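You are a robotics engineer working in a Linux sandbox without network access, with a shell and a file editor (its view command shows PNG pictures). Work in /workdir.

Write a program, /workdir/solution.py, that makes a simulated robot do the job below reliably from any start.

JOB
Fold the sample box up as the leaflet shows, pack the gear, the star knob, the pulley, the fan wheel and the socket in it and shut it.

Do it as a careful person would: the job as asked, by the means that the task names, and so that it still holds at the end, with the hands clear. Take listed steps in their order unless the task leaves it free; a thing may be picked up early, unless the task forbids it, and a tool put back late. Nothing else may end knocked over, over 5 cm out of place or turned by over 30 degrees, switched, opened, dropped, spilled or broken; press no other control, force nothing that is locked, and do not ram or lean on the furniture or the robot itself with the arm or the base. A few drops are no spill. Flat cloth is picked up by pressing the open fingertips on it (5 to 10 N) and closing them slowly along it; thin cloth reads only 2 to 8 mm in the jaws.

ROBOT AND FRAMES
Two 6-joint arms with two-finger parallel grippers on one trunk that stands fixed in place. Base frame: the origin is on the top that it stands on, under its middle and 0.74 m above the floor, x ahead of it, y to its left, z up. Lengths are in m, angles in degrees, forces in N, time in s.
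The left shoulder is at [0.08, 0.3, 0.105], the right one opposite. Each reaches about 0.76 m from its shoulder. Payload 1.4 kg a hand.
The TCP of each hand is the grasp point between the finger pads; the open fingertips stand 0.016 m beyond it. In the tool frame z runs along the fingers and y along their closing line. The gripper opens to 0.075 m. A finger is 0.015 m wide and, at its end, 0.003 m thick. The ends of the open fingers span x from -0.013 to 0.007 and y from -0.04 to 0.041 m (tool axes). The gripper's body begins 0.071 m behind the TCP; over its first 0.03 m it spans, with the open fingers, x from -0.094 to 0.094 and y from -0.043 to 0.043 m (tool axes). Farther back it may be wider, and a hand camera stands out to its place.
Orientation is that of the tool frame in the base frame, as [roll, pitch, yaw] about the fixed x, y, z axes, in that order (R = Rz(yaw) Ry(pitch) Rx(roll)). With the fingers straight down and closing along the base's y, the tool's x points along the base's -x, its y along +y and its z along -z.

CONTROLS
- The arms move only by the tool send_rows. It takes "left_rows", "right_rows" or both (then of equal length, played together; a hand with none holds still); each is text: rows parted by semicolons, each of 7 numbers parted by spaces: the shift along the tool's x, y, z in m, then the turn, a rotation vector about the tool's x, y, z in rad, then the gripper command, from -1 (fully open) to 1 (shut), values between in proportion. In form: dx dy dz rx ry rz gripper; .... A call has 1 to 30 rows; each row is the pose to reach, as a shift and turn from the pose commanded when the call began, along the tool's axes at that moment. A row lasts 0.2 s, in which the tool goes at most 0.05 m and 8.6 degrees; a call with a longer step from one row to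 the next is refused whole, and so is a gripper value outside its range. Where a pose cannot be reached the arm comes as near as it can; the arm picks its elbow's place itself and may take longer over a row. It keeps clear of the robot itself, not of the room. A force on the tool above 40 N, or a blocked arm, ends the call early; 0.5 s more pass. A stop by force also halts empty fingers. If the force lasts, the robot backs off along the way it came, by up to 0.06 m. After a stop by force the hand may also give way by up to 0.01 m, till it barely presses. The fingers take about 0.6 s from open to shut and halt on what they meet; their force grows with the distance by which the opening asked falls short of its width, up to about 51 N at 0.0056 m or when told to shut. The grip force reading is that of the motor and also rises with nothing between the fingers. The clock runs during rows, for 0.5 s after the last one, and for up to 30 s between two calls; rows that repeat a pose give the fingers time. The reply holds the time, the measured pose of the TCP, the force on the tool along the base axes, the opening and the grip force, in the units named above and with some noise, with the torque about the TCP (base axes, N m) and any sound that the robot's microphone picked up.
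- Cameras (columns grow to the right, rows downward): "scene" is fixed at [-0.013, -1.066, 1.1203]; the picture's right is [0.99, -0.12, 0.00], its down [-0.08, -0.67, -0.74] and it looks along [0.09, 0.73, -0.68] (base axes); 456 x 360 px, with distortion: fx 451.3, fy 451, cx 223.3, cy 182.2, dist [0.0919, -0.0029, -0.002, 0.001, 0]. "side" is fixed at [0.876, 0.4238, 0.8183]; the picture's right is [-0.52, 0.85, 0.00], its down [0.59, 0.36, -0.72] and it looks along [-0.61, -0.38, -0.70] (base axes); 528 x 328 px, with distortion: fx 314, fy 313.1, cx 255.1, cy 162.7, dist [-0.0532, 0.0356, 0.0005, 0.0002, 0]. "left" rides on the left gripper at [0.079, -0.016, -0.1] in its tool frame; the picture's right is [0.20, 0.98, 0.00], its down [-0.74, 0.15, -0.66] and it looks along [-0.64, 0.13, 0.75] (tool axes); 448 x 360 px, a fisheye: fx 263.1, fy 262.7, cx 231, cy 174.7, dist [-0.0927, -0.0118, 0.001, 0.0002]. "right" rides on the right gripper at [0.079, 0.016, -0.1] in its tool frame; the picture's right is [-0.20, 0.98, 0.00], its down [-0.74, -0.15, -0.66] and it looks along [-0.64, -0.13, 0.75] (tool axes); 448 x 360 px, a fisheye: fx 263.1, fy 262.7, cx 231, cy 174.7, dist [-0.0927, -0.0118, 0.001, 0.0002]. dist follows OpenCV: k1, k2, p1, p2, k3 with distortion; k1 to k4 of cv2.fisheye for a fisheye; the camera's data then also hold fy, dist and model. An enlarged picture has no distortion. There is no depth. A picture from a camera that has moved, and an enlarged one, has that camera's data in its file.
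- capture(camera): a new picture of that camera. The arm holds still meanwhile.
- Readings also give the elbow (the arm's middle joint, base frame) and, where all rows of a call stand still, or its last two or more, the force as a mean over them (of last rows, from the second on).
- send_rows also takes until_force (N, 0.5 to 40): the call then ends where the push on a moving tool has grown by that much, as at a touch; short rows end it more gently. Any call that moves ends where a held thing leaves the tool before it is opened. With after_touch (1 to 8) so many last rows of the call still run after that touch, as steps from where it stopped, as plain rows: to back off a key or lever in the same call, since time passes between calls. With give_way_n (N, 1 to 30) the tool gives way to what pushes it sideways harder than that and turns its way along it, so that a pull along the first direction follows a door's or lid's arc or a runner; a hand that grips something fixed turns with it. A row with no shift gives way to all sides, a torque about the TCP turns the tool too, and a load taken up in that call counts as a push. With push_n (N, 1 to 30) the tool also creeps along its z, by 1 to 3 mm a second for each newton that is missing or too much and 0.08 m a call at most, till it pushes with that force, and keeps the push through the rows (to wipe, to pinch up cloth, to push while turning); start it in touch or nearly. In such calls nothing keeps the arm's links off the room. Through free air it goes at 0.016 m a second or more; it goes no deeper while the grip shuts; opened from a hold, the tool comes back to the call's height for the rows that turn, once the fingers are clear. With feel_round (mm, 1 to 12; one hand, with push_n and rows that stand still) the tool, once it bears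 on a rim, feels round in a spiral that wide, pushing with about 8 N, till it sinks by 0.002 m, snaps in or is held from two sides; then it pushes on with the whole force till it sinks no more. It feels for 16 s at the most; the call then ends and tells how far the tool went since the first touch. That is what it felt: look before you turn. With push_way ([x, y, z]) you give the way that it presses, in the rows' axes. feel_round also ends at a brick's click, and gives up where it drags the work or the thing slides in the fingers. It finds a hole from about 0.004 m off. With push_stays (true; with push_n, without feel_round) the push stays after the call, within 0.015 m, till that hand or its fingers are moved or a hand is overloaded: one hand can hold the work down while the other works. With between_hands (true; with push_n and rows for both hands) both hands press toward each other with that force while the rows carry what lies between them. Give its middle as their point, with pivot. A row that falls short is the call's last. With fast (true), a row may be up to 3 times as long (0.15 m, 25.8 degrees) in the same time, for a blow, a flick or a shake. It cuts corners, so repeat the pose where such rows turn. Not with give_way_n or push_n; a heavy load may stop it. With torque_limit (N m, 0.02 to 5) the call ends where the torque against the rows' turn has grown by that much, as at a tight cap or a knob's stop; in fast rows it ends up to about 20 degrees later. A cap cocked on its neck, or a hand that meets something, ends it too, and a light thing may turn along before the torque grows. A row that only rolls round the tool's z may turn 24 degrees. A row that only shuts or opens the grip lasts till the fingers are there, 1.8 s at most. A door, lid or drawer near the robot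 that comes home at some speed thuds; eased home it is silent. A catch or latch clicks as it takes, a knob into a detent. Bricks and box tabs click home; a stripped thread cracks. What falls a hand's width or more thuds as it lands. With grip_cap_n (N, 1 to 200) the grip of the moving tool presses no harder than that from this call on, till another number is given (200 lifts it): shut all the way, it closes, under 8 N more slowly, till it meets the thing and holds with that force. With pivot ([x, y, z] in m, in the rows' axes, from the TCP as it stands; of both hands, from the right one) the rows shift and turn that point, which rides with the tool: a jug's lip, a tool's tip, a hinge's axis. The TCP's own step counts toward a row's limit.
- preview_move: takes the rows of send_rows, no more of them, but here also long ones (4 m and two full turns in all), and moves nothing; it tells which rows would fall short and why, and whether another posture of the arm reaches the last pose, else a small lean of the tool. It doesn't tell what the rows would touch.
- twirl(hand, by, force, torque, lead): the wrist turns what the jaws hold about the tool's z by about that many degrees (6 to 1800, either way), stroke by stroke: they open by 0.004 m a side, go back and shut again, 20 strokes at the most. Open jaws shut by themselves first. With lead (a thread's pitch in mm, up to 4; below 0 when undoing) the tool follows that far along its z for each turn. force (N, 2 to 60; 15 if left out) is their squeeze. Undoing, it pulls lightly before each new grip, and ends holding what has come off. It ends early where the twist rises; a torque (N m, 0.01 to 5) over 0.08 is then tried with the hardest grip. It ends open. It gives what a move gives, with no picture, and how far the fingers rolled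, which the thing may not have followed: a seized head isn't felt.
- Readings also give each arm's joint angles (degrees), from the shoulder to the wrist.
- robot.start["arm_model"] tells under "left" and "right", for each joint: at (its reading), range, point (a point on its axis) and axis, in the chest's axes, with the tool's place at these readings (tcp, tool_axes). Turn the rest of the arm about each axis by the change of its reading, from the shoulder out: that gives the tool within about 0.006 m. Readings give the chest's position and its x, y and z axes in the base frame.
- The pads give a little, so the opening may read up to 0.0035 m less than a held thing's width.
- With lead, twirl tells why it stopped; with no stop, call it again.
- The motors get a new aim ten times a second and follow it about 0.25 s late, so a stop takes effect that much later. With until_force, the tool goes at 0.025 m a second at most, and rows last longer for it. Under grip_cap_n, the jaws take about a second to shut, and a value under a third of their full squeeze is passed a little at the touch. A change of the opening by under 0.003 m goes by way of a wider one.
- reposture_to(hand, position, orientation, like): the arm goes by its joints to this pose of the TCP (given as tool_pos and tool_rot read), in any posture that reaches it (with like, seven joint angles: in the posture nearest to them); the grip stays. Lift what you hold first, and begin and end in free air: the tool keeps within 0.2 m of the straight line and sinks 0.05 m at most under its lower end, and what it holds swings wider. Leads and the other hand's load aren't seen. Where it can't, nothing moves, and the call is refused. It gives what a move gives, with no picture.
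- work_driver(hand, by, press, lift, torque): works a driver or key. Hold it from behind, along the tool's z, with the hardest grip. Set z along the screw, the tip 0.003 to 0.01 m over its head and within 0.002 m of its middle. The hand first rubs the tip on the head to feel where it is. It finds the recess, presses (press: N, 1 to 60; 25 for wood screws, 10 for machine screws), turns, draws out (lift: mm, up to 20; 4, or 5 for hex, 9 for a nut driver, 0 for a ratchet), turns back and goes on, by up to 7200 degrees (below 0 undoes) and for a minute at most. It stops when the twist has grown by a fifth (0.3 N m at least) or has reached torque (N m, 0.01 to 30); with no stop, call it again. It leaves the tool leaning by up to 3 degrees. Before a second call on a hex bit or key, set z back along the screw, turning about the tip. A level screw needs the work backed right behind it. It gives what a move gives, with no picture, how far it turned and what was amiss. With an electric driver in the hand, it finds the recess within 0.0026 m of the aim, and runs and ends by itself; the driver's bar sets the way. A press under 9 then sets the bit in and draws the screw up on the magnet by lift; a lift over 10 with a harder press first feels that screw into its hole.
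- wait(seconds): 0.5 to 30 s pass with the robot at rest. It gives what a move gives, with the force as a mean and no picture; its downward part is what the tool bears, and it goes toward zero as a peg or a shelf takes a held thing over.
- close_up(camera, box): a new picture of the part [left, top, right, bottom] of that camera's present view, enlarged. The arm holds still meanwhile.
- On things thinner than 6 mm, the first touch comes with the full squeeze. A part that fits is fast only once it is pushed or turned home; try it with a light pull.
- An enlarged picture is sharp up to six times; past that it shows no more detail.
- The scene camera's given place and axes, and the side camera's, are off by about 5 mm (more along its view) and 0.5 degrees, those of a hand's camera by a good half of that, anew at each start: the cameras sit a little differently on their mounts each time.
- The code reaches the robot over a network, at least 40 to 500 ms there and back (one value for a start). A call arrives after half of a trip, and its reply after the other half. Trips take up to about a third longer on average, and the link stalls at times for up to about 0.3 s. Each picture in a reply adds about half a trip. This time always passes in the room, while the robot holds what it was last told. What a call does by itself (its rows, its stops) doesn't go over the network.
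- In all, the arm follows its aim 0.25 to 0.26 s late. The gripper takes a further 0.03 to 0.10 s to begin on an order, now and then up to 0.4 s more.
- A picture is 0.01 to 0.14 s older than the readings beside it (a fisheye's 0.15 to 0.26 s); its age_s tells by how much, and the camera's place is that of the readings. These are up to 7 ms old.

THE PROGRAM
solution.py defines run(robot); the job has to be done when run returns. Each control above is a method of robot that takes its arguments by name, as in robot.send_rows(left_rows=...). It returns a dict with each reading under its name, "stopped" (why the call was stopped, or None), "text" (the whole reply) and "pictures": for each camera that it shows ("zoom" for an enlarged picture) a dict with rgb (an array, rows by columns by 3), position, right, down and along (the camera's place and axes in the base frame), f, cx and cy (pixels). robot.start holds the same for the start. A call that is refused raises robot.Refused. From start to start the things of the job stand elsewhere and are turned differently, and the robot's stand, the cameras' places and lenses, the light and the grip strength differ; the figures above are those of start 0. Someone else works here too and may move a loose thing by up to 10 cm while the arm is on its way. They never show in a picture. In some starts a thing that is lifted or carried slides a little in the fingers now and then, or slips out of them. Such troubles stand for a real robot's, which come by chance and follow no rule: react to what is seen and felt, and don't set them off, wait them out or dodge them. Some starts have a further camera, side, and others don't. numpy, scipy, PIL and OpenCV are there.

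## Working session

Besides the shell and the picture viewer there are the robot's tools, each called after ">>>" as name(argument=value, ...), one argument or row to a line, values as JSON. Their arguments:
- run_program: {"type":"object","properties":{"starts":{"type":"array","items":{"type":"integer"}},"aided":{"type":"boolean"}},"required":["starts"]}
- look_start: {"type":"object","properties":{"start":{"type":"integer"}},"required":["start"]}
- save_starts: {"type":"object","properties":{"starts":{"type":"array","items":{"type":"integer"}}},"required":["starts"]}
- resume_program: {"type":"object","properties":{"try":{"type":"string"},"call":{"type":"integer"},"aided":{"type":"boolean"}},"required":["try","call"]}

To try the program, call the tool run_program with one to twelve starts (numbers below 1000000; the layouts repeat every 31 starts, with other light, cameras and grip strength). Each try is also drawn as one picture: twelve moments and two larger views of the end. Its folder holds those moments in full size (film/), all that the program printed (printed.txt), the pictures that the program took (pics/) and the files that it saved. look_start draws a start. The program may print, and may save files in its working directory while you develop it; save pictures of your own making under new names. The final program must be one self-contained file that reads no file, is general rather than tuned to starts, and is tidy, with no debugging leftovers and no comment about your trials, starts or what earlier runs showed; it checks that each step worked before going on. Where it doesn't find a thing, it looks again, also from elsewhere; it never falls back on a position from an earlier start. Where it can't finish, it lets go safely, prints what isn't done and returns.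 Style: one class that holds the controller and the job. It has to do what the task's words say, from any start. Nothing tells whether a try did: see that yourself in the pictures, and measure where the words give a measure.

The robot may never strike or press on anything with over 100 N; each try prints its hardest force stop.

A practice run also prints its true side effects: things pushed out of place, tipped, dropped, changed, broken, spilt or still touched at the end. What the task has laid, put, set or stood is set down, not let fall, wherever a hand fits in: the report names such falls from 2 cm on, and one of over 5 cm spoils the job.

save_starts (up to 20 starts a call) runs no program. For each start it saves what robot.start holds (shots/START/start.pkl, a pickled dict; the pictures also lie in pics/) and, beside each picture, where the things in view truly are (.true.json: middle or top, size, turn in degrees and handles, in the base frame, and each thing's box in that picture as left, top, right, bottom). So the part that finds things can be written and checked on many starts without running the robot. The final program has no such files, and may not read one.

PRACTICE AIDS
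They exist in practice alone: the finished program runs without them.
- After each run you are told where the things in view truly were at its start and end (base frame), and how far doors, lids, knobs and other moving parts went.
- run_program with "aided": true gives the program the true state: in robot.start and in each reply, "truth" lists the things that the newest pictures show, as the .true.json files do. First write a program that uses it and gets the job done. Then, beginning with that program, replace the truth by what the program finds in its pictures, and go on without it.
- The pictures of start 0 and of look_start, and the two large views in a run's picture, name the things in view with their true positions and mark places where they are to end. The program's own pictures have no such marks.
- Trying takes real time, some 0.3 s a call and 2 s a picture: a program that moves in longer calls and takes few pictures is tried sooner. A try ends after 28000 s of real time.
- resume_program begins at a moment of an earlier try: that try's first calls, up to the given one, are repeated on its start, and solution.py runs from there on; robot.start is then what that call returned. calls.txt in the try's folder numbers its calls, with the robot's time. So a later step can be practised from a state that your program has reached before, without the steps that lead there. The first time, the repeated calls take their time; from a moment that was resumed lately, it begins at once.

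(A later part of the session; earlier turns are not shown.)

```bash
cd /workdir; cat t73.py; cat t74.py; cat src/e_fold.py
```

```text
from off import *
import re
def ang(image,near):
    gx,gy=np.gradient(gaussian_filter(image,0.7));g=(gx+1j*gy)[near];return np.degrees(np.angle((g**4/(np.abs(g)**2+1e-9)).sum()))/4
E=[];F=[]
for d in sorted(glob.glob('runs/05[5-9]_*')):
    L=open(d+'/dev.txt').read().split('\n');R=Run(d[5:])
    for l in L:
        m=re.match(r'(\d+) (spot (socket|fan wheel) |calibration)',l)
        if not m: continue
        n=int(m[1])
        if m[2]=='calibration':
            if "MARK" not in "".join(L): continue
            n=int(re.search(r'MARK (\d+) survey','\n'.join(L))[1]);ns=R.shots(int(m[1]),n)
        else: ns=[n]
        if not ns or any(R.calls[k]['control'] not in('capture','close_up') for k in ns): continue
        t=R.truth(ns[0]-1,n).get('socket')
        if not t or t['tilt']>5: continue
        try: b=R.bot(n);vs=[R.view(b,k) for k in ns]
        except Exception as e: continue
        p=np.r_[np.array(t['centre'][:2])*1e3,t['foot_top_z'][0]*1e3]
        if not any(in_sight(v,(p+18*Z)[None])[0] for v in vs): continue
        part,c=find_part('socket',vs,p,20,lambda g:1)
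        grid=ground_grid(part.place,45,1.5,p[2]+16.2);near=np.linalg.norm((grid-part.place)[...,:2],axis=-1)<29
        li=mean_of([seen(v,likeness(v,'socket'),grid) for v in vs]);red=mean_of([seen(v,np.exp(v.colour[...,0])*likeness(v,'socket'),grid) for v in vs])
        e=[(a-t['yaw']+45)%90-45 for a in (part.yaw,ang(li,near),ang(red,near))];(F if len(ns)>1 else E).append(e)
        if max(map(abs,e))>8: print(d[5:],n,m[2],np.array(e))
for X_ in (E,F): print(len(X_),np.percentile(np.abs(X_),[50,90,100],axis=0))
from off import *
for d in sorted(glob.glob('runs/05[89]_*')):
    R=Run(d[5:]);out=[]
    for rec in R.looks:
        a=rec['a']
        if not a or len(a[0])!=14 or len(a[0][0])!=1: continue
        name=list(a[0][0])[0]
        if 'lid' not in name or name not in rec['folds']: continue
        b=R.bot(state=rec['state']);ns=R.shots(rec['n'],rec['last'])[:3]
        cams=[];vs=[]
        for n in ns:
            if R.calls[n]['camera'] in cams: break
            cams.append(R.calls[n]['camera']);r=b.reading;vs.append(R.view(b,n));b.reading=r
        box,folds=b.box,dict(b.folds);res=[]
        for top in (34,67):
            b.box,b.folds=box,dict(folds);BoxPacker.understand(b,vs,a[0][:2]+[{name:x} for x in range(0,top,3)]);res.append(b.folds[name])
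        out.append('%s %d:%d/%d'%(short(name),rec['folds'][name],*res))
    print(d[5:],' '.join(out),flush=True)

    # ------------------------------------------------------------ folding
    # A step first yields its plan, without moving. Resumed with the hands in place, it does the work.

    def swing_room(self, name):
        """The most merit that a plan to swing a panel up can have, as it may catch on the robot's post."""
        poses = panel_poses({**self.folds, name: 20})
        dots = np.vstack([apply(self.box @ poses[member], DOTS[member]) for member in family(name)])
        return (np.hypot(dots[:, 0], dots[:, 1]).min() - 47) / 15

    def prise(self, name):
        """Lifts a flat panel's edge: one finger presses the card down, the other one nips the edge and rolls up."""
        p = PANELS[name]
        across, least = cross(p.out, Z), 74 - reach_of(name)

        def jaws(roll, width, side, along, press=0, shut=False):
            anchor = p.hinge + across * along + p.out * (reach_of(name) - 70) + Z * CARD / 2
            middle = anchor + (p.out * cos(roll) + Z * sin(roll)) * width / 2
            return Way(tool(middle, p.out * sin(roll) - Z * cos(roll), side * across), least if shut else width, -press * Z)

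        def raised(way, height):
            return way._replace(pose=shifted(way.pose, height * Z))

        options = [Option((28 - top) / 20 + abs(along) / 200, hand,
                          [raised(jaws(0, OPEN, side, along), HOVER), jaws(-3, OPEN, side, along), jaws(top, OPEN, side, along)],
                          (side, along, top))
                   for hand, side, along, top in product(HANDS, (1, -1), (0, 25, -25), (28, 22))]
        plan = self.alone(options, [self.obstacles(family(name))], {name: 23.0})
        yield plan._replace(merit=min(plan.merit, self.swing_room(name)), mishaps=[{name: angle} for angle in range(0, 67, 3)])
        hand, (side, along, top) = plan.work.hand, plan.work.choice
        self.follow(hand, [raised(jaws(-3.5, OPEN, side, along), 8)])
        for roll, press, shrink in [(13, 20, 3)] + [(top, 28, 9)] * 3:
            self.follow(hand, [raised(jaws(-3.5, OPEN, side, along), 3)], dwell=0)
            self.follow(hand, [raised(jaws(-3.5, OPEN, side, along), 1), raised(jaws(-3.5, OPEN, side, along, 20), 1)], speed=5, dwell=0)
            excess = np.clip(self.reading[f'{hand}_ft_force'][2] - 20, 0, 8)
            self.aim[hand] = self.aim[hand]._replace(width=least)
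            self.follow(hand, [raised(jaws(-3.3, 70, side, along, 20 - excess, True), 0.6)], dwell=4, grip_cap_n=11 if roll == top else 13)
            width = self.width(hand)
            self.follow(hand, [jaws(roll / 2, width - shrink / 3, side, along, press, True),
                               jaws(roll, width - shrink, side, along, press, True)], turn=4, dwell=0)
            self.note(f'nip {width:.1f} {self.width(hand):.1f} {self.reading[hand + "_grasp_force"]}')
            enough = self.reading[f'{hand}_grasp_force'] > 3 or self.width(hand) < least + 2
            slack = min(self.width(hand) + 7, OPEN)
            self.aim[hand] = self.aim[hand]._replace(width=slack)
            self.follow(hand, [jaws(roll, slack, side, along, press), raised(jaws(roll, slack, side, along), 3)]
                        + [raised(jaws(roll, OPEN, side, along), 4)] * 2, dwell=0)
            if roll == top and enough:
                break
        self.follow(hand, [raised(jaws(top / 2, OPEN, side, along), 30), plan.work.ways[0]], grip_cap_n=200)

    def push_over(self, name, top, seconds):
        """Folds a lifted panel past upright with one fingertip, so that it stays up when let go."""
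        p = PANELS[name]
        across, far, start = cross(p.out, Z), reach_of(name), self.folds[name]
        overlap = np.clip(far * sin(start) - 4, 4, 10)

        def finger(angle, side, lean, slant, along, gap=0, load=1):
            def ray(a):
                return p.out * cos(a) + Z * sin(a)
            contact = max(angle, 99 - lean)
            spot = p.hinge + far * ray(angle) + CARD / 2 * ray(angle - 90) - overlap * ray(contact) + (2 + gap) * ray(contact - 90)
            force = crease_moment(name, max(angle, 90)) / (far - overlap) * ray(max(angle, 90) + 90)
            fingers = -ray(90 - lean) * cos(slant) + across * sin(slant)
            return Way(tool(spot + across * along, fingers, side * across), 0, load * force)

        def above(way):
            return Way(shifted(way.pose, (HOVER - way.pose[2, 3]) * Z))

        options = []
        for grasp in product((1, -1), (12, 24, 2), (0, 18, -18), (0, 22, -22)):
            first = finger(start, *grasp, 10)
            cost = {12: 0, 24: 0.12, 2: 0.5}[grasp[1]] + abs(grasp[2]) / 120 + abs(grasp[3]) / 300
            options += [Option(cost, hand, [above(first), first, finger(80, *grasp), finger(top, *grasp)], grasp) for hand in HANDS]
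        middle = np.array([0, 195 if p.parent == 'lid' else 0, 0])
        spots = [(middle - p.out * back + across * along)[:2] for back, along in ((40, 0), (40, 30), (40, -30), (20, 35), (20, -35))]
        rest = sprung_back(top)
        result = {**dict.fromkeys(family(name), -6.0), name: rest}
        plan = self.with_holder(options, [self.obstacles(family(name))], result, spots, [{name: 90}, {name: top}])
        yield plan._replace(merit=min(plan.merit, self.swing_room(name)))
        hand, grasp = plan.work.hand, plan.work.choice
        self.follow(hand, [finger(start, *grasp, 10, 0)], dwell=0)
        self.follow(hand, [finger(start, *grasp, 0, 0)] + [finger(a, *grasp) for a in np.linspace(start, 95, 9)])
        load, angles = 1, np.linspace(95, top, 9)[1:]
        for stretch in np.split(angles, 2 if top > 120 else 1):
            load = np.clip(load * self.trim(hand), 1, 2)
            self.follow(hand, [finger(a, *grasp, 0, load) for a in stretch])
        self.trim(hand)
        self.note('over', hand)
        self.call('wait', seconds=seconds)
        self.follow(hand, [finger(a, *grasp, 3, 0) for a in np.linspace(top, rest - 20, 6)] + [above(finger(rest - 20, *grasp, 8))])

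    def stand_up(self, name, top, seconds):
        return self.prise(name) if self.folds[name] < LIFTED else self.push_over(name, top, seconds)

    def fold_ear(self, name, top, seconds=3):
        """Swings an ear inward, past square, with the edge of the shut fingers."""
        p = PANELS[name]
        swing = np.sign(p.hinge[0] * p.hinge[1])
        start, free, poses = self.folds[name] - 6, sprung_back(top) - 12, {}

        def finger(angle, turn, share, lead, slant, gap=0, load=1):
            if angle not in poses:
                side = self.folds[p.parent] - 7 * sin(min(angle, 90))
                poses[angle] = panel_poses({**self.folds, p.parent: side, name: angle})[name]
            inward = poses[angle][:3, 2]
            lean = np.interp(angle, [45, 115], [lead, 0])
            T = tool((0, 0, 0), -np.sign(p.hinge[0]) * X * sin(lean) + Y * sin(slant) - Z, heading(turn + swing * share * angle))
            thickness = (apply(T, FINGER_CORNERS) @ inward).max()
            spot = apply(poses[angle], p.hinge * (0.89, 1, 1) + 38 * p.out - (CARD / 2 + thickness + gap) * Z)
            return Way(shifted(T, spot), 0, load * inward * crease_moment(name, angle) / 38)

        def above(way):
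            return Way(shifted(way.pose, (HOVER + 8 - way.pose[2, 3]) * Z))

        options = []
        for grasp in product(range(0, 360, 30), (0.5, 1) if 'front' in name else (0, 0.5, 1), (28, 18), (0, 15, -15)):
            ways = [finger(start, *grasp, 12)] + [finger(max(a, start), *grasp) for a in (30, 60, min(top - 20, 100), top)]
            blunt = sum(max(0, -way.pose[:3, 0] @ unit(way.force)) * weight for way, weight in zip(ways, (3, 3, 2, 1, 1)))
            cost = blunt / 12 + (28 - grasp[2]) / 40 + abs(grasp[3]) / 100
            options += [Option(cost, hand, [above(ways[0])] + ways + [above(finger(free, *grasp, 5))], grasp) for hand in HANDS]
        spots = ((45, 35), (45, 55), (20, 50), (50, 20)) if 'front' in name else ((50, 105), (50, 140), (20, 150), (50, 180))
        spots = [(-np.sign(p.hinge[0]) * x, y) for x, y in spots]
        plan = self.with_holder(options, [self.obstacles([name])], {name: sprung_back(top + 6)}, spots, [{name: 100}])
        yield plan
        hand, grasp = plan.work.hand, plan.work.choice
        poses.clear()
        self.follow(hand, [finger(start, *grasp, 12, 0)] + [finger(a, *grasp) for a in np.linspace(start, top, 16)])
        self.note('over', hand)
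        self.call('wait', seconds=seconds)
        self.follow(hand, [finger(a, *grasp, 3, 0) for a in np.linspace(top, free, 6)] + [above(finger(free, *grasp, 5))])

    def slide(self, goal):
        """Takes the box by a wall that stands, lowers the tray if it is tilted and slides it to a pose on the table."""
        walls = [name for name in ('left side', 'right side', 'front wall') if self.folds[name] > 65]
        move, tilt, level = inv(self.box) @ goal, self.folds['floor'], {'floor': 0.0}

        def floor(angle):
            return panel_poses({**self.folds, 'floor': angle})['floor']

        options = []
        for name, along, side, slant, hand in product(walls, (0, 30, -30), (1, -1), (0, 15, -15, 30, -30), HANDS):
            p = PANELS[name]
            across = cross(p.out, Z)
            middle = p.hinge + across * along + 22 * Z + p.out * (33 * cos(self.folds[name]) - 3.3 * (name == 'front wall'))
            grasp = tool(middle, across * sin(slant) - Z * cos(slant), side * across)
            over = grasp @ pose(p=-55 * Z)
            ways = [Way(T, 36) for T in (floor(tilt) @ over, floor(tilt) @ grasp, grasp, move @ grasp, move @ over)]
            options.append(Option(abs(along) / 300 + abs(slant) / 100, hand, ways, (name, along, side, slant)))
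        tray = family('left side') + family('right side') + family('front wall')
        scenes = [self.obstacles(tray + ['floor'])] * 2 + [self.obstacles(tray, level), self.obstacles(tray, level, move)]
        plan = self.alone(options, scenes, {})
        yield plan
        hand, grasp, tilt, wall = plan.work.hand, plan.work.ways[2].pose, self.folds['floor'], plan.work.choice[0]
        straightened = shifted(grasp, -PANELS[wall].out * 33 * cos(self.folds[wall]))
        self.park(OTHER[hand])
        self.follow(hand, [plan.work.ways[0], Way(floor(tilt) @ grasp, 36)])
        self.grip(hand, 0, 25)
        self.note('pinch', hand)
        if self.width(hand) < 0.7:
            raise Trouble('the wall was missed')
        lowering = [Way(floor(angle) @ grasp) for angle in np.arange(tilt, 0, -6)]
        there = inv(self.box) @ goal @ straightened
        self.follow(hand, lowering + [Way(shifted(grasp, 3 * Z)), Way(shifted(there, 3 * Z)), Way(there)], speed=14, turn=4)
        self.parts, self.box, self.folds['floor'] = self.parts_with_box_at(goal), goal, 0.0
        self.grip(hand, 36, dwell=1)
        self.follow(hand, [Way(straightened @ pose(p=-55 * Z), 36)])

    def at_front(self, route, result):
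        """The plan for work on the front wall, with the floor held down. route(side, slant, along) gives the ways."""
        options = []
        for grasp in product((1, -1), (0, 15, 30, 40, -15, -30, -40), self.overhanging(-101, (0, 20, -20, 45, -45))):
            options += [Option(abs(grasp[1]) / 150 + abs(grasp[2]) / 200, hand, route(*grasp), grasp) for hand in HANDS]
        scene = self.obstacles(family('front wall') + ['left front ear', 'right front ear'])
        return self.with_holder(options, [scene], result, [(0, 50), (35, 50), (-35, 50)], [], leans=(15, 30, 42))

    def crease_front(self, top=118):
        """Takes the overhanging inner wall between the jaws and bends it up, so that it will roll over later."""
        def bending(lean, hook, *grasp, spare=0):
            inner = np.array([0, -114, 3.5 + spare])
            width = max(9, (inner - PANELS['wall top'].hinge - 48.8 * ray(hook)) @ leaning(90, lean + 90) + 1.5 + spare)
            return astride(inner, lean, width, (spare == 0) * (2.5 * sin(hook) * Y - 4 * Z), *grasp)

        def route(*grasp):
            fork, loose = bending(50, 0, *grasp, spare=7), bending(20, 58, *grasp, spare=4)
            bend = [bending(*stage, *grasp) for stage in ((50, 0), (35, 30), (15, 60), (0, 84), (-15, 104), (90 - top, top))]
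            return [moved(fork, 50 * Z - 62 * Y), moved(fork, -62 * Y), fork, *bend,
                    bending(0, 84, *grasp, spare=2), loose, moved(loose, 70 * ray(60))]

        plan = self.at_front(route, {'wall top': 55.0, 'inner wall': 3.0})
        yield plan
        hand, ways = plan.work.hand, plan.work.ways
        self.follow(hand, ways[1:3], grip_cap_n=25)
        self.follow(hand, ways[3:-3], speed=8)
        self.note('bend', hand)
        self.follow(hand, ways[-3:])

    def raise_front(self):
        """Pushes the overhanging front wall up against the ears."""
        def lifting(wall, *grasp, gap=0):
            contact = max(wall, 45)
            inner = PANELS['front wall'].hinge + 45.2 * ray(wall) - 9 * ray(contact) + (4 + gap) * ray(contact - 90)
            return astride(inner, 45, 0, 5.5 * (gap == 0) * ray(contact + 90), *grasp)

        def route(*grasp):
            near, free = lifting(0, *grasp, gap=10), lifting(42, *grasp, gap=8)
            return ([moved(near, (0, y, z)) for y, z in ((-65, 65), (-55, 25), (-18, 0), (0, 0))]
                    + [lifting(wall, *grasp) for wall in np.linspace(0, 96, 8)] + [free, moved(free, 30 * Z - 45 * Y)])

        plan = self.at_front(route, {'front wall': 48.0})
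        yield plan
        hand, ways = plan.work.hand, plan.work.ways
        self.follow(hand, ways[1:4])
        self.follow(hand, ways[4:-2], speed=8)
        self.trim(hand, 2)
        self.note('lift', hand)
        self.follow(hand, ways[-2:], speed=12)

    def roll_front(self):
        """One finger holds the front wall upright while the other one rolls the inner wall over. Then its tabs are pressed home."""
        rolled = self.folds['wall top'] + self.folds['inner wall'] > 150

        def jaws(y, z, lean, push, press, *grasp, width=33):
            return astride(np.array([0, y, z]) + leaning(90, lean + 90) * width, lean, width, push * Y - press * Z, *grasp)

        def route(*grasp):
            stages = [(-142, 54, 45, 0, 0), (-130, 40, 45, 0, 0), (-98, 38, 45, 1.5, 0.5), (-81.5, 37.5, 45, 2.5, 1), (-83.5, 37.5, 30, 1, 2),
                      (-85, 37.5, 15, 0.5, 3), (-86.5, 37.5, 4, 0, 4), (-87, 34, 0, 0, 5), (-86.5, 30, 0, 0.5, 5), (-84, 25, 0, 1, 5)]
            return ([jaws(*stage, *grasp) for stage in ([(-89, 70, 0, 0, 0), (-89, 30, 0, 0, 0)] if rolled else stages)]
                    + [jaws(-80, 15, 0, 1, 3, *grasp, width=29), jaws(-79, 7, 0, 0, 1, *grasp, width=24)])

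        plan = self.at_front(route, dict.fromkeys(TRAY, 90.0))
        unrolled = [{'front wall': wall, 'wall top': top, 'inner wall': inner}
                    for wall, top, inner in product((35, 45, 55), (45, 55), (5, 20, 35, 50))]
        yield plan._replace(mishaps=unrolled + [{**plan.result, 'wall top': 72.0, 'inner wall': 106.0}])
        hand, ways, (side, slant, along), clicks = plan.work.hand, plan.work.ways, plan.work.choice, self.clicks
        if not rolled:
            self.follow(hand, ways[1:4], speed=8, grip_cap_n=25)
            self.trim(hand, 2)
            self.note('upright', hand)
            for way in ways[4:-2]:
                self.follow(hand, [way], speed=5, turn=4)
                self.note('roll', hand)
                if self.tip(hand)[2, 3] > way.pose[2, 3] + 7:
                    raise Trouble('the inner wall is caught on the ears')
        self.follow(hand, ways[-3:], speed=6)
        self.note('down', hand)
        if self.width(hand) > 36:
            raise Trouble('the inner wall has not gone down')
        pinch = shifted(ways[-1].pose, -4.5 * Y)
        for force in (8, 6, 12):
            self.follow(hand, [Way(pinch)], dwell=5, grip_cap_n=50)
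            self.note('shut', hand)
            self.grip(hand, 0, force)
            self.note('eased', hand)
            self.follow(hand, [Way(shifted(pinch, -2 * Z), 0, -(8 + force) * Z)], dwell=3)
            self.note('dragged', hand)
            self.follow(hand, [Way(pinch)], dwell=0)
            self.grip(hand, 30)
            if self.clicks > clicks:
                break
            self.follow(hand, [Way(shifted(pinch, 3 * Z), 30)])
        for x in (along, 35, -35):
            press = astride(np.array([0, -72, 48]), 0, 0, -22 * Z, side, slant, x)
            hover = Way(shifted(press.pose, 16 * Z))
            self.follow(hand, [hover._replace(width=self.aim[hand].width), hover, hover])
            self.follow(hand, [Way(press.pose), press], speed=4, dwell=3)
            self.note('press', hand)
            self.follow(hand, [Way(press.pose), Way(shifted(press.pose, 35 * Z))])
            if self.clicks >= clicks + 2:
                self.locked = set(TRAY)
                return
        raise Trouble('the tabs have not clicked home')

    def fold_back(self, top=92):
        """Holds the back wall down and swings the overhanging tray up against it. The tray stays tilted."""
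        def tilted(angle):
            return {'floor': angle, 'back wall': angle}

        def finger(angle, lean, side, slant, along, gap=0):
            contact = max(angle, 90 - lean)
            spot = PANELS['floor'].hinge + 154.5 * ray(angle) - 16 * ray(contact) + (4 + gap) * ray(contact - 90) + along * X
            push = 2.0 * (gap == 0) * ray(contact + 90)
            return Way(tool(spot, leaning(90, lean) * cos(slant) + X * sin(slant), side * X), 0, push)

        options = []
        for grasp in product((62, 52), (1, -1), (0, 15, 30, 42, -15, -30, -42), self.overhanging(-38, (0, 25, -25, 60, -60))):
            first = finger(0, *grasp, 10)
            ways = [Way(shifted(first.pose, 45 * Z - 45 * Y)), first] + [finger(a, *grasp) for a in (30, 60, top)]
            cost = (62 - grasp[0]) / 50 + abs(grasp[2]) / 150 + abs(grasp[3]) / 200
            options += [Option(cost, hand, ways, grasp) for hand in HANDS]
        tray = [name for name in PANELS if name not in family('back wall')]
        plan = self.with_holder(options, [self.obstacles(tray)], tilted(40.0), [(0, 110)], [tilted(70), tilted(top)],
                                leans=(20, 32, 44), towards=(180, 160, 200, 140, 220, 120, 240))
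        yield plan
        hand, grasp = plan.work.hand, plan.work.choice
        self.follow(hand, [Way(shifted(plan.work.ways[1].pose, -30 * Y)), Way(plan.work.ways[1].pose)])
        for angles in ((0, 10, 20, 30), (40, 50, 60), (70, 80, top)):
            self.follow(hand, [finger(a, *grasp) for a in angles], speed=14)
            self.note('lift', hand)
        self.call('wait', seconds=4)
        last = finger(35, *grasp, 10)
        self.follow(hand, [finger(a, *grasp, 1) for a in np.linspace(top, 42, 6)] + [last, Way(last.pose @ pose(p=-45 * Z))], speed=14)

    def shut_lid(self):
        """One hand holds the front wall down while the other one pushes the lid over; then the first one tucks the flap in."""
        back, lid, flap = (self.folds[name] for name in ('back wall', 'lid', 'lid flap'))

        def pushing(back, lid, y, width, load, *grasp, gap=0):
            spot, inward = on_panel('lid', y, 2.5 + gap, back, lid, flap)
            return astride(spot + leaning(90, 30) * width, -60, width, load * inward, *grasp)

        def clasping(lid, push, *grasp):
            wall = np.array([0, 78.3, 33])
            span = wall - on_panel('lid', 158, 0.5, 90, lid, flap)[0]
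            return astride(wall, np.degrees(np.arctan2(span[2], span[1])), np.linalg.norm(span), -push * Y - 4.5 * sin(lid) * Z, *grasp)

        def rear_route(*grasp):
            """The ways, and the angles of the back wall and the lid at each. A lid that was over before needs no raising."""
            if lid > 25:
                end, behind = clasping(68, 5, *grasp), max(25, on_panel('lid', 158, 0, back, lid, flap)[0][1] - 22)
                ways = [Way(shifted(end.pose, behind * Y + z * Z), end.width) for z in (40, 0)]
                return ways + [end], [(back, lid), (back, lid), (90, max(lid, 68))]
            first = pushing(back, lid, 240, 0, 0, *grasp, gap=15)
            rising = [(back + t * (80 - back), lid + 6 * t) for t in np.linspace(0, 1, 5)]
            ways = ([Way(first.pose @ pose(p=-40 * Z)), first] + [pushing(*stage, 240, 0, k / 4, *grasp) for k, stage in enumerate(rising)]
                    + [pushing(84, lid + 6, 200, 0, 1.5, *grasp), pushing(88, lid + 8, 162, 45, 2.4, *grasp)]
                    + [clasping(angle, 5, *grasp) for angle in (40, 54, 68)])
            return ways, rising[:1] * 2 + rising + [(84, lid + 6), (88, lid + 8), (90, 40), (90, 54), (90, 68)]

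        def front_route(*grasp):
            hold = astride(np.array([0, -72.5, 49.5]), 45, 0, -16 * Z, *grasp)
            away = [Way(shifted(hold.pose, d)) for d in (4 * Z, 6 * Z - 45 * Y, 70 * Z - 45 * Y)]
            return [Way(shifted(hold.pose, 30 * Z)), hold], away, astride(np.array([0, -52, 48]), 25, 0, -4 * Z, *grasp)

        rears, fronts, checked = [], [], (0, 1, 2) if lid > 25 else (0, 1, 4, 6, 8, 9, 11)
        for hand, grasp in product(HANDS, product((1, -1), (0, 15, 30, 42, -15, -30, -42), (0, 25, -25))):
            cost = abs(grasp[1]) / 150 + abs(grasp[2]) / 200
            ways, angles = rear_route(*grasp)
            rears.append(Option(cost, hand, [ways[k] for k in checked], grasp))
            start, away, press = front_route(*grasp)
            fronts.append(Option(cost, hand, start + [away[-1], tucking(166, 105, 0, grasp), press], grasp))
        touched = ['lid', 'back wall', 'lid flap', 'front wall', 'wall top', 'inner wall', 'left front ear', 'right front ear']
        plan = self.paired(self.rate(rears, [self.obstacles(touched, lid_folds(*angles[k], flap)) for k in checked]),
                           self.rate(fronts, [self.obstacles(touched)]), lid_folds(88.0, 92.0, 88.0))
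        unshut = AJAR + [lid_folds(*pair, flap) for pair in [*product(range(0, 91, 3), [0]), *product(range(45, 86, 8), range(8, 76, 8))]]
        yield plan._replace(mishaps=unshut)
        rear, front = plan.work, plan.hold
        (_, hold), away, press = front_route(*front.choice)
        ways = rear_route(*rear.choice)[0]
        if lid <= 25:
            self.follow(rear.hand, ways[1:7], speed=14)
            self.note('rise', rear.hand)
        for way in ways[1 if lid > 25 else 7:] + [clasping(68, 0, *rear.choice)]:
            self.follow(rear.hand, [way], speed=10)
        self.note('relax', rear.hand)
        self.holder = None
        self.follow(front.hand, [Way(hold.pose)] + away, speed=14)
        over = lid_folds(89.0, max(lid, 65.0), flap)
        self.folds.update(over)
        self.look([over] + unshut)
        if self.folds['back wall'] < 75 or self.folds['lid'] < 45:
            raise Trouble('the lid has not come over')
        for attempt in range(3):
            if self.folds['back wall'] + self.folds['lid'] > 167 and self.folds['lid flap'] > 75:
                break
            if attempt == 2:
                raise Trouble('the flap has not gone in')
            self.tuck_flap(front.hand, front.choice)
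            self.follow(front.hand, [Way(self.aimed(front.hand).pose @ pose(p=-30 * Z), 30), away[-1]])
            self.note('free', front.hand)
            tucked = lid_folds(86.0, 83.0, 91.0)
            self.folds.update(tucked)
            self.look([tucked] + AJAR)
        self.follow(front.hand, [Way(shifted(press.pose, 45 * Z))])
        self.follow(front.hand, [press], speed=5, dwell=3, until_force=14)
        self.note('press', front.hand)
        self.follow(rear.hand, [Way(self.aimed(rear.hand).pose @ pose(p=-60 * Z), 48)])
        self.follow(front.hand, [Way(shifted(press.pose, 50 * Z))], speed=8)

    def tuck_flap(self, hand, grasp):
        """One finger bends the flap in and the other one takes the lid down, till the flap is behind the front wall.

        The box gives way meanwhile, so it is watched: a flap that is bent too far is no longer springy enough to hold the lid.
        """
        slope = self.folds['back wall'] + self.folds['lid']
        bend, width = (self.folds['lid flap'], 44) if slope > 162 else (min(self.folds['lid flap'], 62), 30)
        leant = 45 * (cos(self.folds['back wall']) - cos(88)) * Y
        self.follow(hand, [moved(tucking(slope, bend, 0, grasp, gap, width), leant) for gap in (22, 0)], speed=12)
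        self.note('touch', hand)
        for stage in ((slope + 1, max(bend, 78), 2), ((slope + 158) / 2, 98, 3.6)):
            self.follow(hand, [tucking(*stage, grasp, 0, width)], speed=8)
            self.note('tuck', hand)
        for bend in (109, 115, 121):
            ahead = 0.0
            for slope in (158, 160, 161.5, 163):
                way = tucking(slope, bend, 4, grasp)
                self.follow(hand, [moved(way, ahead * Y)], speed=8)
                self.folds.update(lid_folds(85.0, slope - 85.0, bend - 11.0))
                self.box = fit_box(self.box_views(), self.box, self.folds, self.slack())[0]
                ahead = np.clip(ahead + (way.pose - self.tip(hand))[1, 3] * 0.6, -5, 7)
                self.note(f'tuck {ahead:.1f}', hand)
            self.follow(hand, [moved(tucking(*stage, grasp), ahead * Y) for stage in ((166, bend - 1, 4), (169, bend - 4, 3.5))], speed=6)
            self.note('in', hand)
            if self.tip(hand)[2, 3] < self.aimed(hand).pose[2, 3] + 5:
                return
```

```bash
cd /workdir; cat src/f_pack.py src/g_job.py; cat mk.sh; cat devbot.py
```

```text
    # ------------------------------------------------------------ packing

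    def support(self, point):
        """The height of what lies under a point."""
        if np.abs(apply(inv(self.box), point)[:2]).max() < 80:
            return CARD
        return BOARD_HEIGHT * (cv2.pointPolygonTest(self.board, tuple(map(float, point[:2])), True) > 0)

    def may_lie(self, name, points):
        """At which points a part may be: behind the table's edge, no farther along it than the board, and where nothing else is."""
        along = cross(Z, self.outward)[:2]
        along *= np.sign(along @ (self.board.mean(0) - WORK_MIDDLE[:2]))
        taken = [(part.place, 22) for other, part in self.parts.items() if other != name] + [(foot, 70) for foot in (*FOOT.values(), 0 * Z)]
        return np.all([points @ self.outward < self.edge, points[..., :2] @ along < (self.board @ along).max()]
                      + [np.linalg.norm((points - place)[..., :2], axis=-1) > size for place, size in taken], 0)

    def spot_part(self, name, views, middle, radius):
        """Notes where a part is, if it shows within a radius: the wider that is, the more clearly it has to show."""
        find, allowed = find_gear if name == 'gear' else partial(find_part, name), partial(self.may_lie, name)
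        part, clear = find(views, middle, radius, allowed)
        found = clear > np.interp(radius, [30, 100], [0.3, 0.47])
        if found:
            self.parts[name] = find(views, np.r_[part.place[:2], self.support(part.place)], 20, allowed)[0]
        return found

    def seek_part(self, name):
        """Looks for a part where it last was, then in the box, on the board and all over the table."""
        last, box, board = self.parts[name].place, self.box[:3, 3], np.r_[self.board.mean(0), BOARD_HEIGHT]
        for middle in (last, box, board, (board + box) / 2):
            with suppress(Trouble):
                if self.spot_part(name, [self.look_at(middle)], middle, 160):
                    return
        self.with_both(self.park)
        if not self.spot_part(name, [self.shoot(camera) for camera in self.fixed], (board + box) / 2, 400):
            raise Trouble(f'the {name} was not found')

    def lying(self, name):
        """Where a part lies and how it is turned, in the box frame."""
        part = self.parts[name]
        return Part(apply(inv(self.box), part.place), part.yaw - bearing(self.box[:, 0]))

    def packed(self, name):
        x, y, _ = self.lying(name).place
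        return abs(x) < 72 and -56 < y < 60

    def free_spot(self, name):
        """A part's spot in the box, or another one if something has come to lie there."""
        taken = [self.lying(other).place[:2] for other in self.parts if other != name]
        spots = [SPOTS[name], *product(range(-52, 53, 13), range(-33, 38, 10))]
        return np.array([*max(spots, key=lambda spot: min(46, cdist([spot], taken).min())), CARD])

    def transfers(self, name):
        """The ways to take a part to its spot: (merit, how to pick it up, how to set it down)."""
        (place, yaw), spot = self.lying(name), self.free_spot(name)
        turns = yaw + np.arange(0, 360, 90 if name == 'socket' else 20)
        scene, leans = [self.obstacles([name])], (0, 12, 24, 36)
        picks = [Option(abs(lean - 12) / 80 + (66 - width) / 25, hand,
                        [around(place, turn, lean, height, width) for height in (58, 29, 0)], (turn, lean))
                 for hand, turn, lean, width in product(HANDS, turns, leans, (66, 53))]
        picks = self.rate([pick._replace(cost=pick.cost + 2 * self.stretch(pick.hand, self.box @ pick.ways[0].pose)) for pick in picks], scene)
        puts = self.rate([Option(0, hand, [around(spot, turn, lean, height, 48) for height in (58, 29, 0)], (turn, lean))
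                          for hand, turn, lean in product(HANDS, range(0, 360, 15), leans)], scene)
        transfers = []
        for pick, put in product(picks[:100], puts):
            swing, tilt = np.abs((np.subtract(pick.option.choice, put.option.choice) + 180) % 360 - 180)
            if pick.option.hand == put.option.hand and tilt < 15:
                transfers.append((min(pick.merit, put.merit + 0.4) + put.merit / 4 - swing / 900 - tilt / 30, pick.option, put.option))
        return transfers

    def pack(self, name):
        """Takes a part from where it lies and sets it down at its spot in the box."""
        transfers, (planned, yaw), spot = self.transfers(name), self.parts[name], self.free_spot(name)
        if not transfers:
            raise Trouble('no posture was found for the arm')
        merit, pick, put = max(transfers, key=lambda transfer: transfer[0])
        yield Plan(merit, pick, None, {'back wall': self.folds['back wall']}, [{'back wall': angle} for angle in range(0, 91, 3)])
        hand, (turn, lean), box = pick.hand, pick.choice, self.box
        if not self.spot_part(name, [self.shoot(hand)], planned, 30) or np.linalg.norm(self.parts[name].place - planned) > 15:
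            self.seek_part(name)
            raise Trouble(f'the {name} has been moved')
        self.fallen.discard(name)
        place = self.lying(name).place
        turn += ((self.parts[name].yaw - yaw + 45) % 90 - 45) * (name == 'socket')
        self.follow(hand, [around(place, turn, lean, height, pick.ways[0].width) for height in (35, 6, 0)], speed=12)
        self.grip(hand, 0, CARRY_GRIP, dwell=4)
        self.note('picked', hand)
        self.load = name
        try:
            self.follow(hand, [around(place, turn, lean, 58, 0)], dwell=0)
            self.check_load(hand)
            self.clear_away(OTHER[hand], put)
            self.arrive(hand, put.ways[0]._replace(width=0), box)
            self.set_down(hand, spot, *put.choice, 20 * abs(sin(lean - put.choice[1])))
        except Trouble:
            self.unload(hand, turn + bearing(box[:, 0]) - bearing(self.box[:, 0]), lean)
            raise
        if not self.spot_part(name, [self.shoot(hand)], self.parts[name].place, 30):
            self.seek_part(name)

    def check_load(self, hand):
        if self.width(hand) < 12:
            raise Trouble(f'the {self.load} is not in the hand')

    def set_down(self, hand, place, turn, lean, spare=0):
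        self.check_load(hand)
        self.follow(hand, [around(place, turn, lean, height + spare, 0) for height in (58, 8, 0.5)], speed=10)
        self.parts[self.load], self.load = Part(apply(self.box, place), turn + bearing(self.box[:, 0])), None
        self.note('put', hand)
        width = self.width(hand) + 11
        self.grip(hand, width, CARRY_GRIP)
        self.follow(hand, [around(place, turn, lean, height, width) for height in (20, 65)])

    def unload(self, hand, turn, lean):
        """Sets a held part down where it came from. One that has slipped is looked for, to be picked up again."""
        name, slipped_at = self.load, self.box[:3] @ self.tip(hand)[:, 3] * (1, 1, 0)
        if name is None:
            return
        with suppress(Trouble):
            self.call('wait', seconds=1)
            self.check_load(hand)
            place = self.lying(name).place
            self.follow(hand, [Way(shifted(self.tip(hand), max(0, HOVER - self.tip(hand)[2, 3]) * Z))])
            self.approach(hand, around(place, turn, lean, 58, 0))
            return self.set_down(hand, place, turn, lean)
        self.parts[name], self.load = Part(slipped_at, 0), None
        self.fallen.add(name)
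        self.back_off()
        self.seek_part(name)
        if not self.transfers(name):
            self.fallen.remove(name)

    # ------------------------------------------------------------ the job

    def inside(self, box, x=0, y=0):
        """How far a point of the box is from the table's edge; below 0 it overhangs."""
        return self.edge - self.outward @ apply(box, (x, y, 0))

    def overhanging(self, y, places):
        """Those places along the box's front at which a finger has room under the card, from y outward."""
        return [x for x in places if max(self.inside(self.box, x + side, y) for side in (-8, 8)) < 9]

    def edge_stations(self, depth):
        """Poses in which the box overhangs from a depth before its middle on: first square to the table's edge, then askew."""
        along, stations = cross(Z, self.outward), []
        for skew, x in ((0, 0), (-55, 0), (55, 0), (-45, 0), (45, 0), (-60, 45), (60, 45), (-75, 45), (75, 45)):
            middle = self.outward * (self.edge - depth * cos(skew) - (x - 8) * abs(sin(skew))) + along * (along @ WORK_MIDDLE)
            stations += [flat_pose(*(middle + along * shift)[:2], bearing(along) + skew) for shift in sorted(range(-150, 151, 30), key=abs)]
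        return stations

    def table_stations(self, yaws):
        """Poses with the tray on the table."""
        shifts = sorted(product(range(-60, 61, 30), range(-90, 31, 30)), key=np.linalg.norm)
        stations = [flat_pose(*(WORK_MIDDLE[:2] + (10, -15) + shift), yaw) for shift, yaw in product(shifts, yaws)]
        return [box for box in stations if self.inside(box) > 68]

    def board_gap(self, goal):
        """How near the card comes to the board on its way to a pose."""
        poses = panel_poses({**self.folds, 'floor': 0.0})
        dots = np.vstack([apply(poses[name], DOTS[name][::3]) for name in PANELS])
        points = np.vstack([apply(blend(self.box, goal, t), dots[dots[:, 2] < 35]) for t in (0.25, 0.5, 0.75, 1)])[:, :2]
        outward = unit(self.board + np.roll(self.board, 1, 0) - 2 * self.board.mean(0))
        return (points @ outward.T - (self.board * outward).sum(1)).max(1).min()

    def rehearse(self, station, tasks):
        """How many of the tasks could be done at a station, and the least merit of the plans for that."""
        trial, merits, count = copy(self), [1.0], 0
        trial.folds, trial.holder = dict(self.folds), None
        try:
            if station is not self.box:
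                merits.append(self.board_gap(station) / 15)
                if min(merits) > 0:
                    merits.append(next(trial.slide(station)).merit + 0.2)
                trial.box, trial.folds['floor'], trial.parts = station, 0.0, self.parts_with_box_at(station)
            for task in tasks:
                while min(merits) > 0 and not task.done(trial):
                    plan = next(task.step(trial))
                    merits.append(plan.merit + 0.3)
                    if plan.result.items() <= trial.folds.items():
                        break
                    trial.folds.update(plan.result)
                count += min(merits) > 0
        except Trouble:
            pass
        return count, min(merit for merit in merits if merit > 0)

    def parts_with_box_at(self, box):
        return {name: part._replace(place=apply(box @ inv(self.box), part.place)) if self.packed(name) else part
                for name, part in self.parts.items()}

    def best_station(self, stations, tasks):
        best, best_score = None, (0, np.inf)
        for rank, station in enumerate(stations):
            if best_score > (len(tasks), max(0.4, 0.6 - rank / 25)):
                break
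            score = self.rehearse(station, tasks)
            self.note(f'station {station[:2, 3]} {bearing(station[:, 0]):.0f} does {score[0]} merit {score[1]:.2f}')
            if score > best_score:
                best, best_score = station, score
        if best is None:
            raise Trouble('no place was found to work at')
        return best

    def perform(self, step):
        """Does one step and looks at what came of it, also when it is cut short."""
        plan = next(step)
        before, most = {name: self.folds[name] for name in plan.result}, max(plan.result.values(), default=0)
        others = [{**before, **mishap} for mishap in plan.mishaps] or [
            {name: angle * part / most for name, angle in plan.result.items()} for part in np.arange(0, most + 13, 3)]
        try:
            self.take_up(plan)
            next(step, None)
        except Trouble:
            self.back_off()
            self.review([before] + others)
            raise
        self.folds.update(plan.result)
        self.review([] if self.locked >= set(plan.result) else [plan.result, before] + others)

    def work_through(self, tasks, stations=lambda: [], suits=lambda: True):
        """Does tasks in turn, each till it is seen to be done, first moving the box to where they can be done."""
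        settled = False
        for k, task in enumerate(tasks):
            for attempt in range(12):
                if task.done(self):
                    break
                self.whim = min(0.7, 0.1 * attempt)
                try:
                    if stations() and not (settled and suits() and self.rehearse(self.box, [task]) > (1, 0.3)):
                        station = self.best_station(([self.box] if suits() else []) + stations(), tasks[k:])
                        if station is not self.box:
                            self.perform(self.slide(station))
                        settled = True
                    if suits():
                        self.perform(task.step(self))
                except Trouble as trouble:
                    print(f'Trying again to {task.what}: {trouble}.')
                    settled = False
                    self.back_off()
                    self.with_both(self.park)
            if not task.done(self):
                raise Trouble(f'could not {task.what}')
            self.mark(task.what)

    def stages(self):
        """The job in the leaflet's order: tasks, the stations to do them at, and whether the box's pose suits them."""
        def lift(name):
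            return Task(f'lift the {name}', lambda job: job.prise(name), lambda job: job.folds[name] >= LIFTED)

        def fold(name, top, seconds, least):
            return Task(f'fold the {name}', lambda job: job.stand_up(name, top, seconds), lambda job: job.folds[name] >= least)

        def ear(name, top, least):
            return Task(f'fold the {name}', lambda job: job.fold_ear(name, top), lambda job: job.folds[name] >= least)

        def pack(name):
            return Task(f'pack the {name}', lambda job: job.pack(name), lambda job: job.packed(name) and name not in job.fallen)

        def at_edge(depth, leeway):
            ends = [self.inside(self.box, x, -depth) for x in (-45, 45)]
            return min(ends) < leeway and max(ends) > -leeway and self.outward @ self.box[:3, 1] < 0

        def on_table():
            return self.folds['floor'] < 5 and self.inside(self.box) > 55

        near, far = sorted(('left side', 'right side'), key=lambda name: np.linalg.norm(apply(self.box, PANELS[name].hinge)))
        wings = ('left lid wing', 'right lid wing')
        front = [ear('right front ear', 135, 64), ear('left front ear', 135, 64),
                 Task('crease the inner wall', BoxPacker.crease_front, lambda job: job.folds['wall top'] > 35),
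                 Task('raise the front wall', BoxPacker.raise_front, lambda job: job.folds['front wall'] > 32),
                 Task('roll the inner wall home', BoxPacker.roll_front, lambda job: 'inner wall' in job.locked)]
        back = Task('fold the back wall', BoxPacker.fold_back, lambda job: job.folds['back wall'] > 25)
        shut = Task('shut the lid', BoxPacker.shut_lid, lambda job: job.folds['back wall'] + job.folds['lid'] > 172 and job.folds['lid flap'] > 75)
        return [([fold(far, 147, 12, 78)],),
                ([fold(near, 147, 12, 78)], lambda: self.edge_stations(101)),
                (front, lambda: self.edge_stations(101), lambda: at_edge(101, 7)),
                ([ear('left back ear', 145, 72), ear('right back ear', 145, 72), back] + [lift(name) for name in (*wings, 'lid flap')]
                 + [fold(name, 162, 3, 84) for name in wings] + [fold('lid flap', 102, 1, 42)],
                 lambda: self.edge_stations(12), lambda: self.folds['floor'] > 25 or at_edge(15, 20)),
                ([pack(name) for name in SPOTS], lambda: self.table_stations((0, 40, 80, 180, 140)), on_table),
                ([shut], lambda: self.table_stations((0, -15, 15, 180)), on_table)]

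    def do_job(self):
        try:
            self.survey()
            for stage in self.stages():
                self.work_through(*stage)
        except Trouble as trouble:
            print(f'Not finished: {trouble}.')
        self.back_off()
        self.with_both(self.park)


def run(robot):
    BoxPacker(robot).do_job()
cd /workdir; cat src/[a-z]_*.py > core.py
import os
os.environ.setdefault('OMP_NUM_THREADS','1');os.environ.setdefault('OPENBLAS_NUM_THREADS','1')
import sys,pickle,time,json,traceback
sys.path.insert(0,'/workdir')
from core import *
import core
cv2.setNumThreads(1)
np.set_printoptions(formatter={'float_kind':lambda v:'%.0f'%v if abs(v)>=20 else '%.1f'%v},linewidth=200)
def short(n): return ''.join(w[0] for w in n.split())
def slim(r): return {k:v for k,v in r.items() if k not in('pictures','truth','text','arm_model')}
def true_box(T,folds):
    "box pose (or None) and the folds that the truth T (dict by name) tells"
    T={k[11:]:t for k,t in T.items() if k.startswith('sample box')}
    ang={k:t['now'] for k,t in T.items() if 'now' in t}
    if '' not in T: return None,ang
    f={**folds,**ang};tilt=T['']['tilt'] if T['']['tilt']>2 and f['back wall']>10 and T['']['centre'][2]>.005 else 0.
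    P=panel_poses({**f,'floor':tilt});A=[apply(P['floor'],(0,0,1.5))[:2]];B=[T['']['centre'][:2]];y0=T['']['yaw'];ang['floor']=tilt
    if tilt>20 and f['lid']<5: ang['back wall']=tilt;ang['lid']=0.
    for k in('left side','right side','front wall','back wall'):
        if k in T: A.append(apply(P['floor'],PANELS[k].hinge)[:2]);B.append(T[k]['pivot'][:2])
    A=np.array(A);B=np.array(B)*1e3
    x=least_squares(lambda x:np.r_[((A@spin(2,np.radians(x[2]))[:2,:2].T+x[:2]-B)/.3).ravel(),(x[2]-y0)/.3],[*B[0],y0]).x
    if T['']['tilt']>1 and not tilt: ang['TILT']=T['']['tilt']
    return flat_pose(*x),ang
def errs(box,folds,tb,ang,least=3):
    o=''
    if tb is not None: D=inv(tb)@box;o='box %s %.1f '%(D[:2,3],bearing(D[:,0]))
    return o+' '.join('%s%+d'%(short(k),folds[k]-v) for k,v in ang.items() if k in folds and abs(folds[k]-v)>least)
class Stop(Exception): pass
class Dev(BoxPacker):
    cheat=False;quiet=True;notepics=True;until=None;tmax=1e9
    def __init__(s,robot,prev=None,n=None):
        s.n=0;s.log=[];s.looks=[];s.truth={};s.fresh={};s.seen={};s.t0=time.time();s.c0=time.process_time()
        if prev:
            s.robot=robot;L=pickle.load(open(f'/workdir/runs/{prev}/log.pkl','rb'));s.restore([l for l in L['calls'] if l['n']==n][0]['state']);s.n=n
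            for h in HANDS:
                A=s.arms[h];q=inverse(A,s.aim[h].pose);T=forward(A,inverse(NOMINAL[h],s.commanded[h]))
                if apart(forward(A,q+give(A,q,s.aim[h].force)),T)[0]>2: s.aim[h]=Way(T,s.reading[h+'_width']*1e3);print('aim reset',h)
        else:
            BoxPacker.__init__(s,robot);s.seen={t['name']:t for t in robot.start.get('truth') or []}
            s.log.append(dict(n=0,control='start',r=slim(robot.start),truth=robot.start.get('truth'),pics={c:{k:v for k,v in p.items() if k!='rgb'} for c,p in robot.start['pictures'].items()}))
    def state(s):
        d={k:v for k,v in s.__dict__.items() if k not in('robot','log','looks','t0','c0','lenses','reading','fresh','seen','cheat','notepics','until','tmax')}
        return pickle.dumps(d|dict(reading=slim(s.reading),lenses={c:{**p,'rgb':p['rgb'].shape} for c,p in s.lenses.items()}))
    def restore(s,state):
        s.__dict__.update(pickle.loads(state));s.lenses={c:{**p,'rgb':np.broadcast_to(np.uint8(0),p['rgb'])} for c,p in s.lenses.items()}
    def snap(s):
        if s.log: s.log[-1]['state']=s.state()
    def call(s,control,**a):
        if s.log and 'state' not in s.log[-1]: s.snap()
        if s.reading['time']>s.tmax: raise Stop
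        r=BoxPacker.call(s,control,**a);s.n+=1
        s.fresh={t['name']:t for t in r.get('truth') or []}
        if control in('capture','close_up'): s.seen.update(s.fresh)
        s.log.append(dict(n=s.n,control=control,camera=a.get('camera'),r=slim(s.reading),truth=r.get('truth') if control in('capture','close_up') else None,pics={c:{k:v for k,v in p.items() if k!='rgb'} for c,p in (r.get('pictures') or {}).items()}))
        for t in r['text'].split('\n'):
            if not t.startswith(('left_','right_','time','chest','left joints','right joints','stops so far')) and t.strip() and (control in('send_rows','wait') or 'command' in t or 'heard' in t or 'force' in t): print('  >>',s.n,t[:160])
        return r
    def save(s): s.snap();pickle.dump(dict(calls=s.log,looks=s.looks),open('log.pkl','wb'));print('end n %d t %.0f real %.0f cpu %.0f'%(s.n,s.reading['time'],time.time()-s.t0,time.process_time()-s.c0))
    def mark(s,t):
        s.last=t;s.snap();print('== MARK',s.n,t,'t=%.0f cpu=%.0f'%(s.reading['time'],time.process_time()-s.c0))
        if t==s.until: raise Stop
    def changes(s,T):
        tb,ang=true_box(T,{**s.folds,**s.truth});ch={k:v for k,v in ang.items() if abs(v-s.truth.get(k,0))>1.5};s.truth.update(ch);o=''
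        if tb is not None and s.box is not None:
            D=inv(s.box)@tb
            if apart(D,np.eye(4))[0]>2.5 or apart(D,np.eye(4))[1]>1.5: o='moved %s %.0f '%(D[:2,3],bearing(D[:,0]))
        return tb,ang,o+' '.join('%s=%d'%(short(k),v) for k,v in sorted(ch.items()))
    def look(s,*a,**k):
        rec=dict(n=s.n,state=s.state(),a=a,k=k);s.looks.append(rec);s.seen={};before=s.box;c=time.process_time();fail=None
        try:
            if s.cheat: s.share=s.understand(s.box_views(),a[0] if a else ())
            else: BoxPacker.look(s,*a,**k)
        except Trouble as e: fail=e
        now,s.box=s.box,before;tb,ang,o=s.changes(s.seen);s.box=now;rec.update(last=s.n,box=tb,folds=ang)
        print(s.n,'look',o,'| err',errs(s.box,s.folds,tb,ang),'share %.2f cpu %.1f'%(getattr(s,'share',0),time.process_time()-c))
        if s.cheat:
            if tb is not None: s.box=tb
            s.folds.update({k:v for k,v in ang.items() if k in PANELS})
        if fail: raise fail
    def understand(s,*a,**k):
        s.share=BoxPacker.understand(s,*a,**k);return s.share
    def survey(s):
        BoxPacker.survey(s);tb,ang,_=s.changes(s.seen);T=s.seen
        print('survey',errs(s.box,s.folds,tb,ang),'edge %.0f %.0f'%(bearing(s.outward),s.edge),'at',s.box[:2,3],'%.0f'%bearing(s.box[:,0]),s.fixed)
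        print('  offsets',*((np.degrees(s.arms[h].offsets),s.arms[h].foot[:3,3]-FOOT[h]) for h in HANDS))
        if 'sample board' in T: print('  board',s.board.mean(0)-np.array(T['sample board']['centre'][:2])*1e3,s.part_errs())
        s.mark('survey')
    def part_errs(s,names=None):
        return ' '.join('%s %s'%(short(k),p.place[:2]-np.array(s.seen[k]['centre'][:2])*1e3)+(' yaw %.0f'%((p.yaw-s.seen[k]['yaw']+90)%180-90) if k=='socket' else '') for k,p in s.parts.items() if k in s.seen and (not names or k in names))
    def spot_part(s,name,views,middle,radius):
        r=BoxPacker.spot_part(s,name,views,middle,radius);t=s.seen.get(name)
        print(s.n,'spot',name,r,s.part_errs([name]),t and ('in box %s z %s tilt %s'%(apply(inv(s.box),np.array(t['centre'])*1e3)[:2],t['foot_top_z'],t['tilt'])));return r
    def note(s,txt,hand=None,pic=True):
        o=''
        if hand:
            T=s.tip(hand);o='%s at %s lag %s F %s w %.1f '%(hand[0],T[:3,3],s.aimed(hand).pose[:3,3]-T[:3,3],np.array(s.reading[hand+'_ft_force'])@s.box[:3,:3],s.width(hand))
            if pic and s.notepics:
                c=s.fixed[-1];p=s.lenses[c];size=np.array(p['rgb'].shape[1::-1]);uv=pixels(View(p,s.mounts[c],*[None]*4),s.corners())
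                half=size/2*np.clip(((np.ptp(uv,axis=0)+14)/size).max(),1/6,1);mid=np.clip((uv.min(0)+uv.max(0))/2,half,size-half)
                s.call('close_up',camera=c,box=[int(round(n)) for n in(*mid-half,*mid+half)]);o+=s.changes(s.fresh)[2]
        print(s.n,txt,o)
    def take_up(s,plan):
        w,h=plan.work,plan.hold
        print('  plan %s m%.2f: %s %s'%(' '.join(map(short,plan.result)),plan.merit,w.hand[0],w.choice),'| %s %s %s'%(h.hand[0],h.choice,h.ways[1].pose[:2,3]) if h else '')
        BoxPacker.take_up(s,plan)
        if s.holder: print('  holder',s.holder[0],'z %.1f'%s.tip(s.holder)[2,3],'lean %.0f'%np.degrees(np.arccos(-s.tip(s.holder)[2,2])),'F',np.array(s.reading[s.holder+'_ft_force']))
    def go(s,first=0):
        out=sys.stdout
        if s.quiet: sys.stdout=open('dev.txt','w',buffering=1)
        s.end='?'
        try:
            if s.board is None: s.survey()
            for stage in s.stages()[first:]: s.work_through(*stage)
            s.end='DONE';s.back_off()
            s.with_both(s.park)
        except Stop: s.end='stopped'
        except Trouble as e: s.end='TROUBLE %s'%e
        except Exception as e: traceback.print_exc(file=sys.stdout);s.end='CRASH %r'%e
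        finally: print(s.end);s.save();sys.stdout=out;print(s.end,'after',getattr(s,'last',None))
def why(s,options,scenes,n=6):
    out=[]
    for o in options:
        q=inverse(s.arms[o.hand],s.box@np.array([w.pose for w in o.ways]))
        sc=[s.comfort(o.hand,q[k:k+1],o.ways[k].width,scenes[min(k,len(scenes)-1)])[0] for k in range(len(q))];k=int(np.argmin(sc))
        b=ball_centres(s.arms[o.hand],q[k]);low=b[:,2]-RADII
        out.append((min(sc),o.hand,o.choice,'way',k,np.degrees(q[k]).round(),'post %.0f low %.0f hand %.0f'%((np.hypot(b[:,0],b[:,1])-RADII-np.where(low<120,55,30)).min(),low.min(),hand_gap((s.box@o.ways[k].pose)[None],o.ways[k].width,scenes[min(k,len(scenes)-1)])[0]),np.round(sc,1)))
    for x in sorted(out,key=lambda x:-x[0])[:n]: print('     ',*x[1:])
class Dropper(Dev):
    "tests the recovery: lets one part fall, or gives up one carry"
    def choose(s,table):
        s.inject=None;here=s.robot.start['pictures']['scene']['position']
        for n,x in table.items():
            if np.allclose(pickle.load(open(f'/workdir/shots/{n}/start.pkl','rb'))['pictures']['scene']['position'],here,atol=2e-4): s.inject=x
    def arrive(s,hand,way,planned):
        if not(s.load and s.inject and s.inject[0]==s.load): return Dev.arrive(s,hand,way,planned)
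        mode,s.inject=s.inject[1],None;print('INJECT',s.load,mode)
        if mode=='table':
            P=[p for p in (np.r_[s.board.mean(0),0]+r*heading(a) for r in (140,170) for a in range(0,360,15)) if cv2.pointPolygonTest(s.board,tuple(map(float,p[:2])),True)<-40 and s.may_lie(s.load,p+60*np.array([X,Y,-X,-Y])).all()]
            s.approach(hand,s.rate([Option(np.linalg.norm(p-s.box[:3,3])/1000,hand,[around(apply(inv(s.box),p),t,12,h,w) for h,w in((40,0),(0,66))],0) for p in P for t in range(0,360,30)],[s.obstacles()])[0].option.ways[0]);print('drop at',(s.box@s.tip(hand))[:3,3])
        else: s.approach(hand,moved(way,np.array([10,-8,-15.])*(mode=='box')))
        if mode!='back':
            load,s.load=s.load,None;s.grip(hand,60);s.grip(hand,0);s.load=load
        raise Trouble('injected')
```

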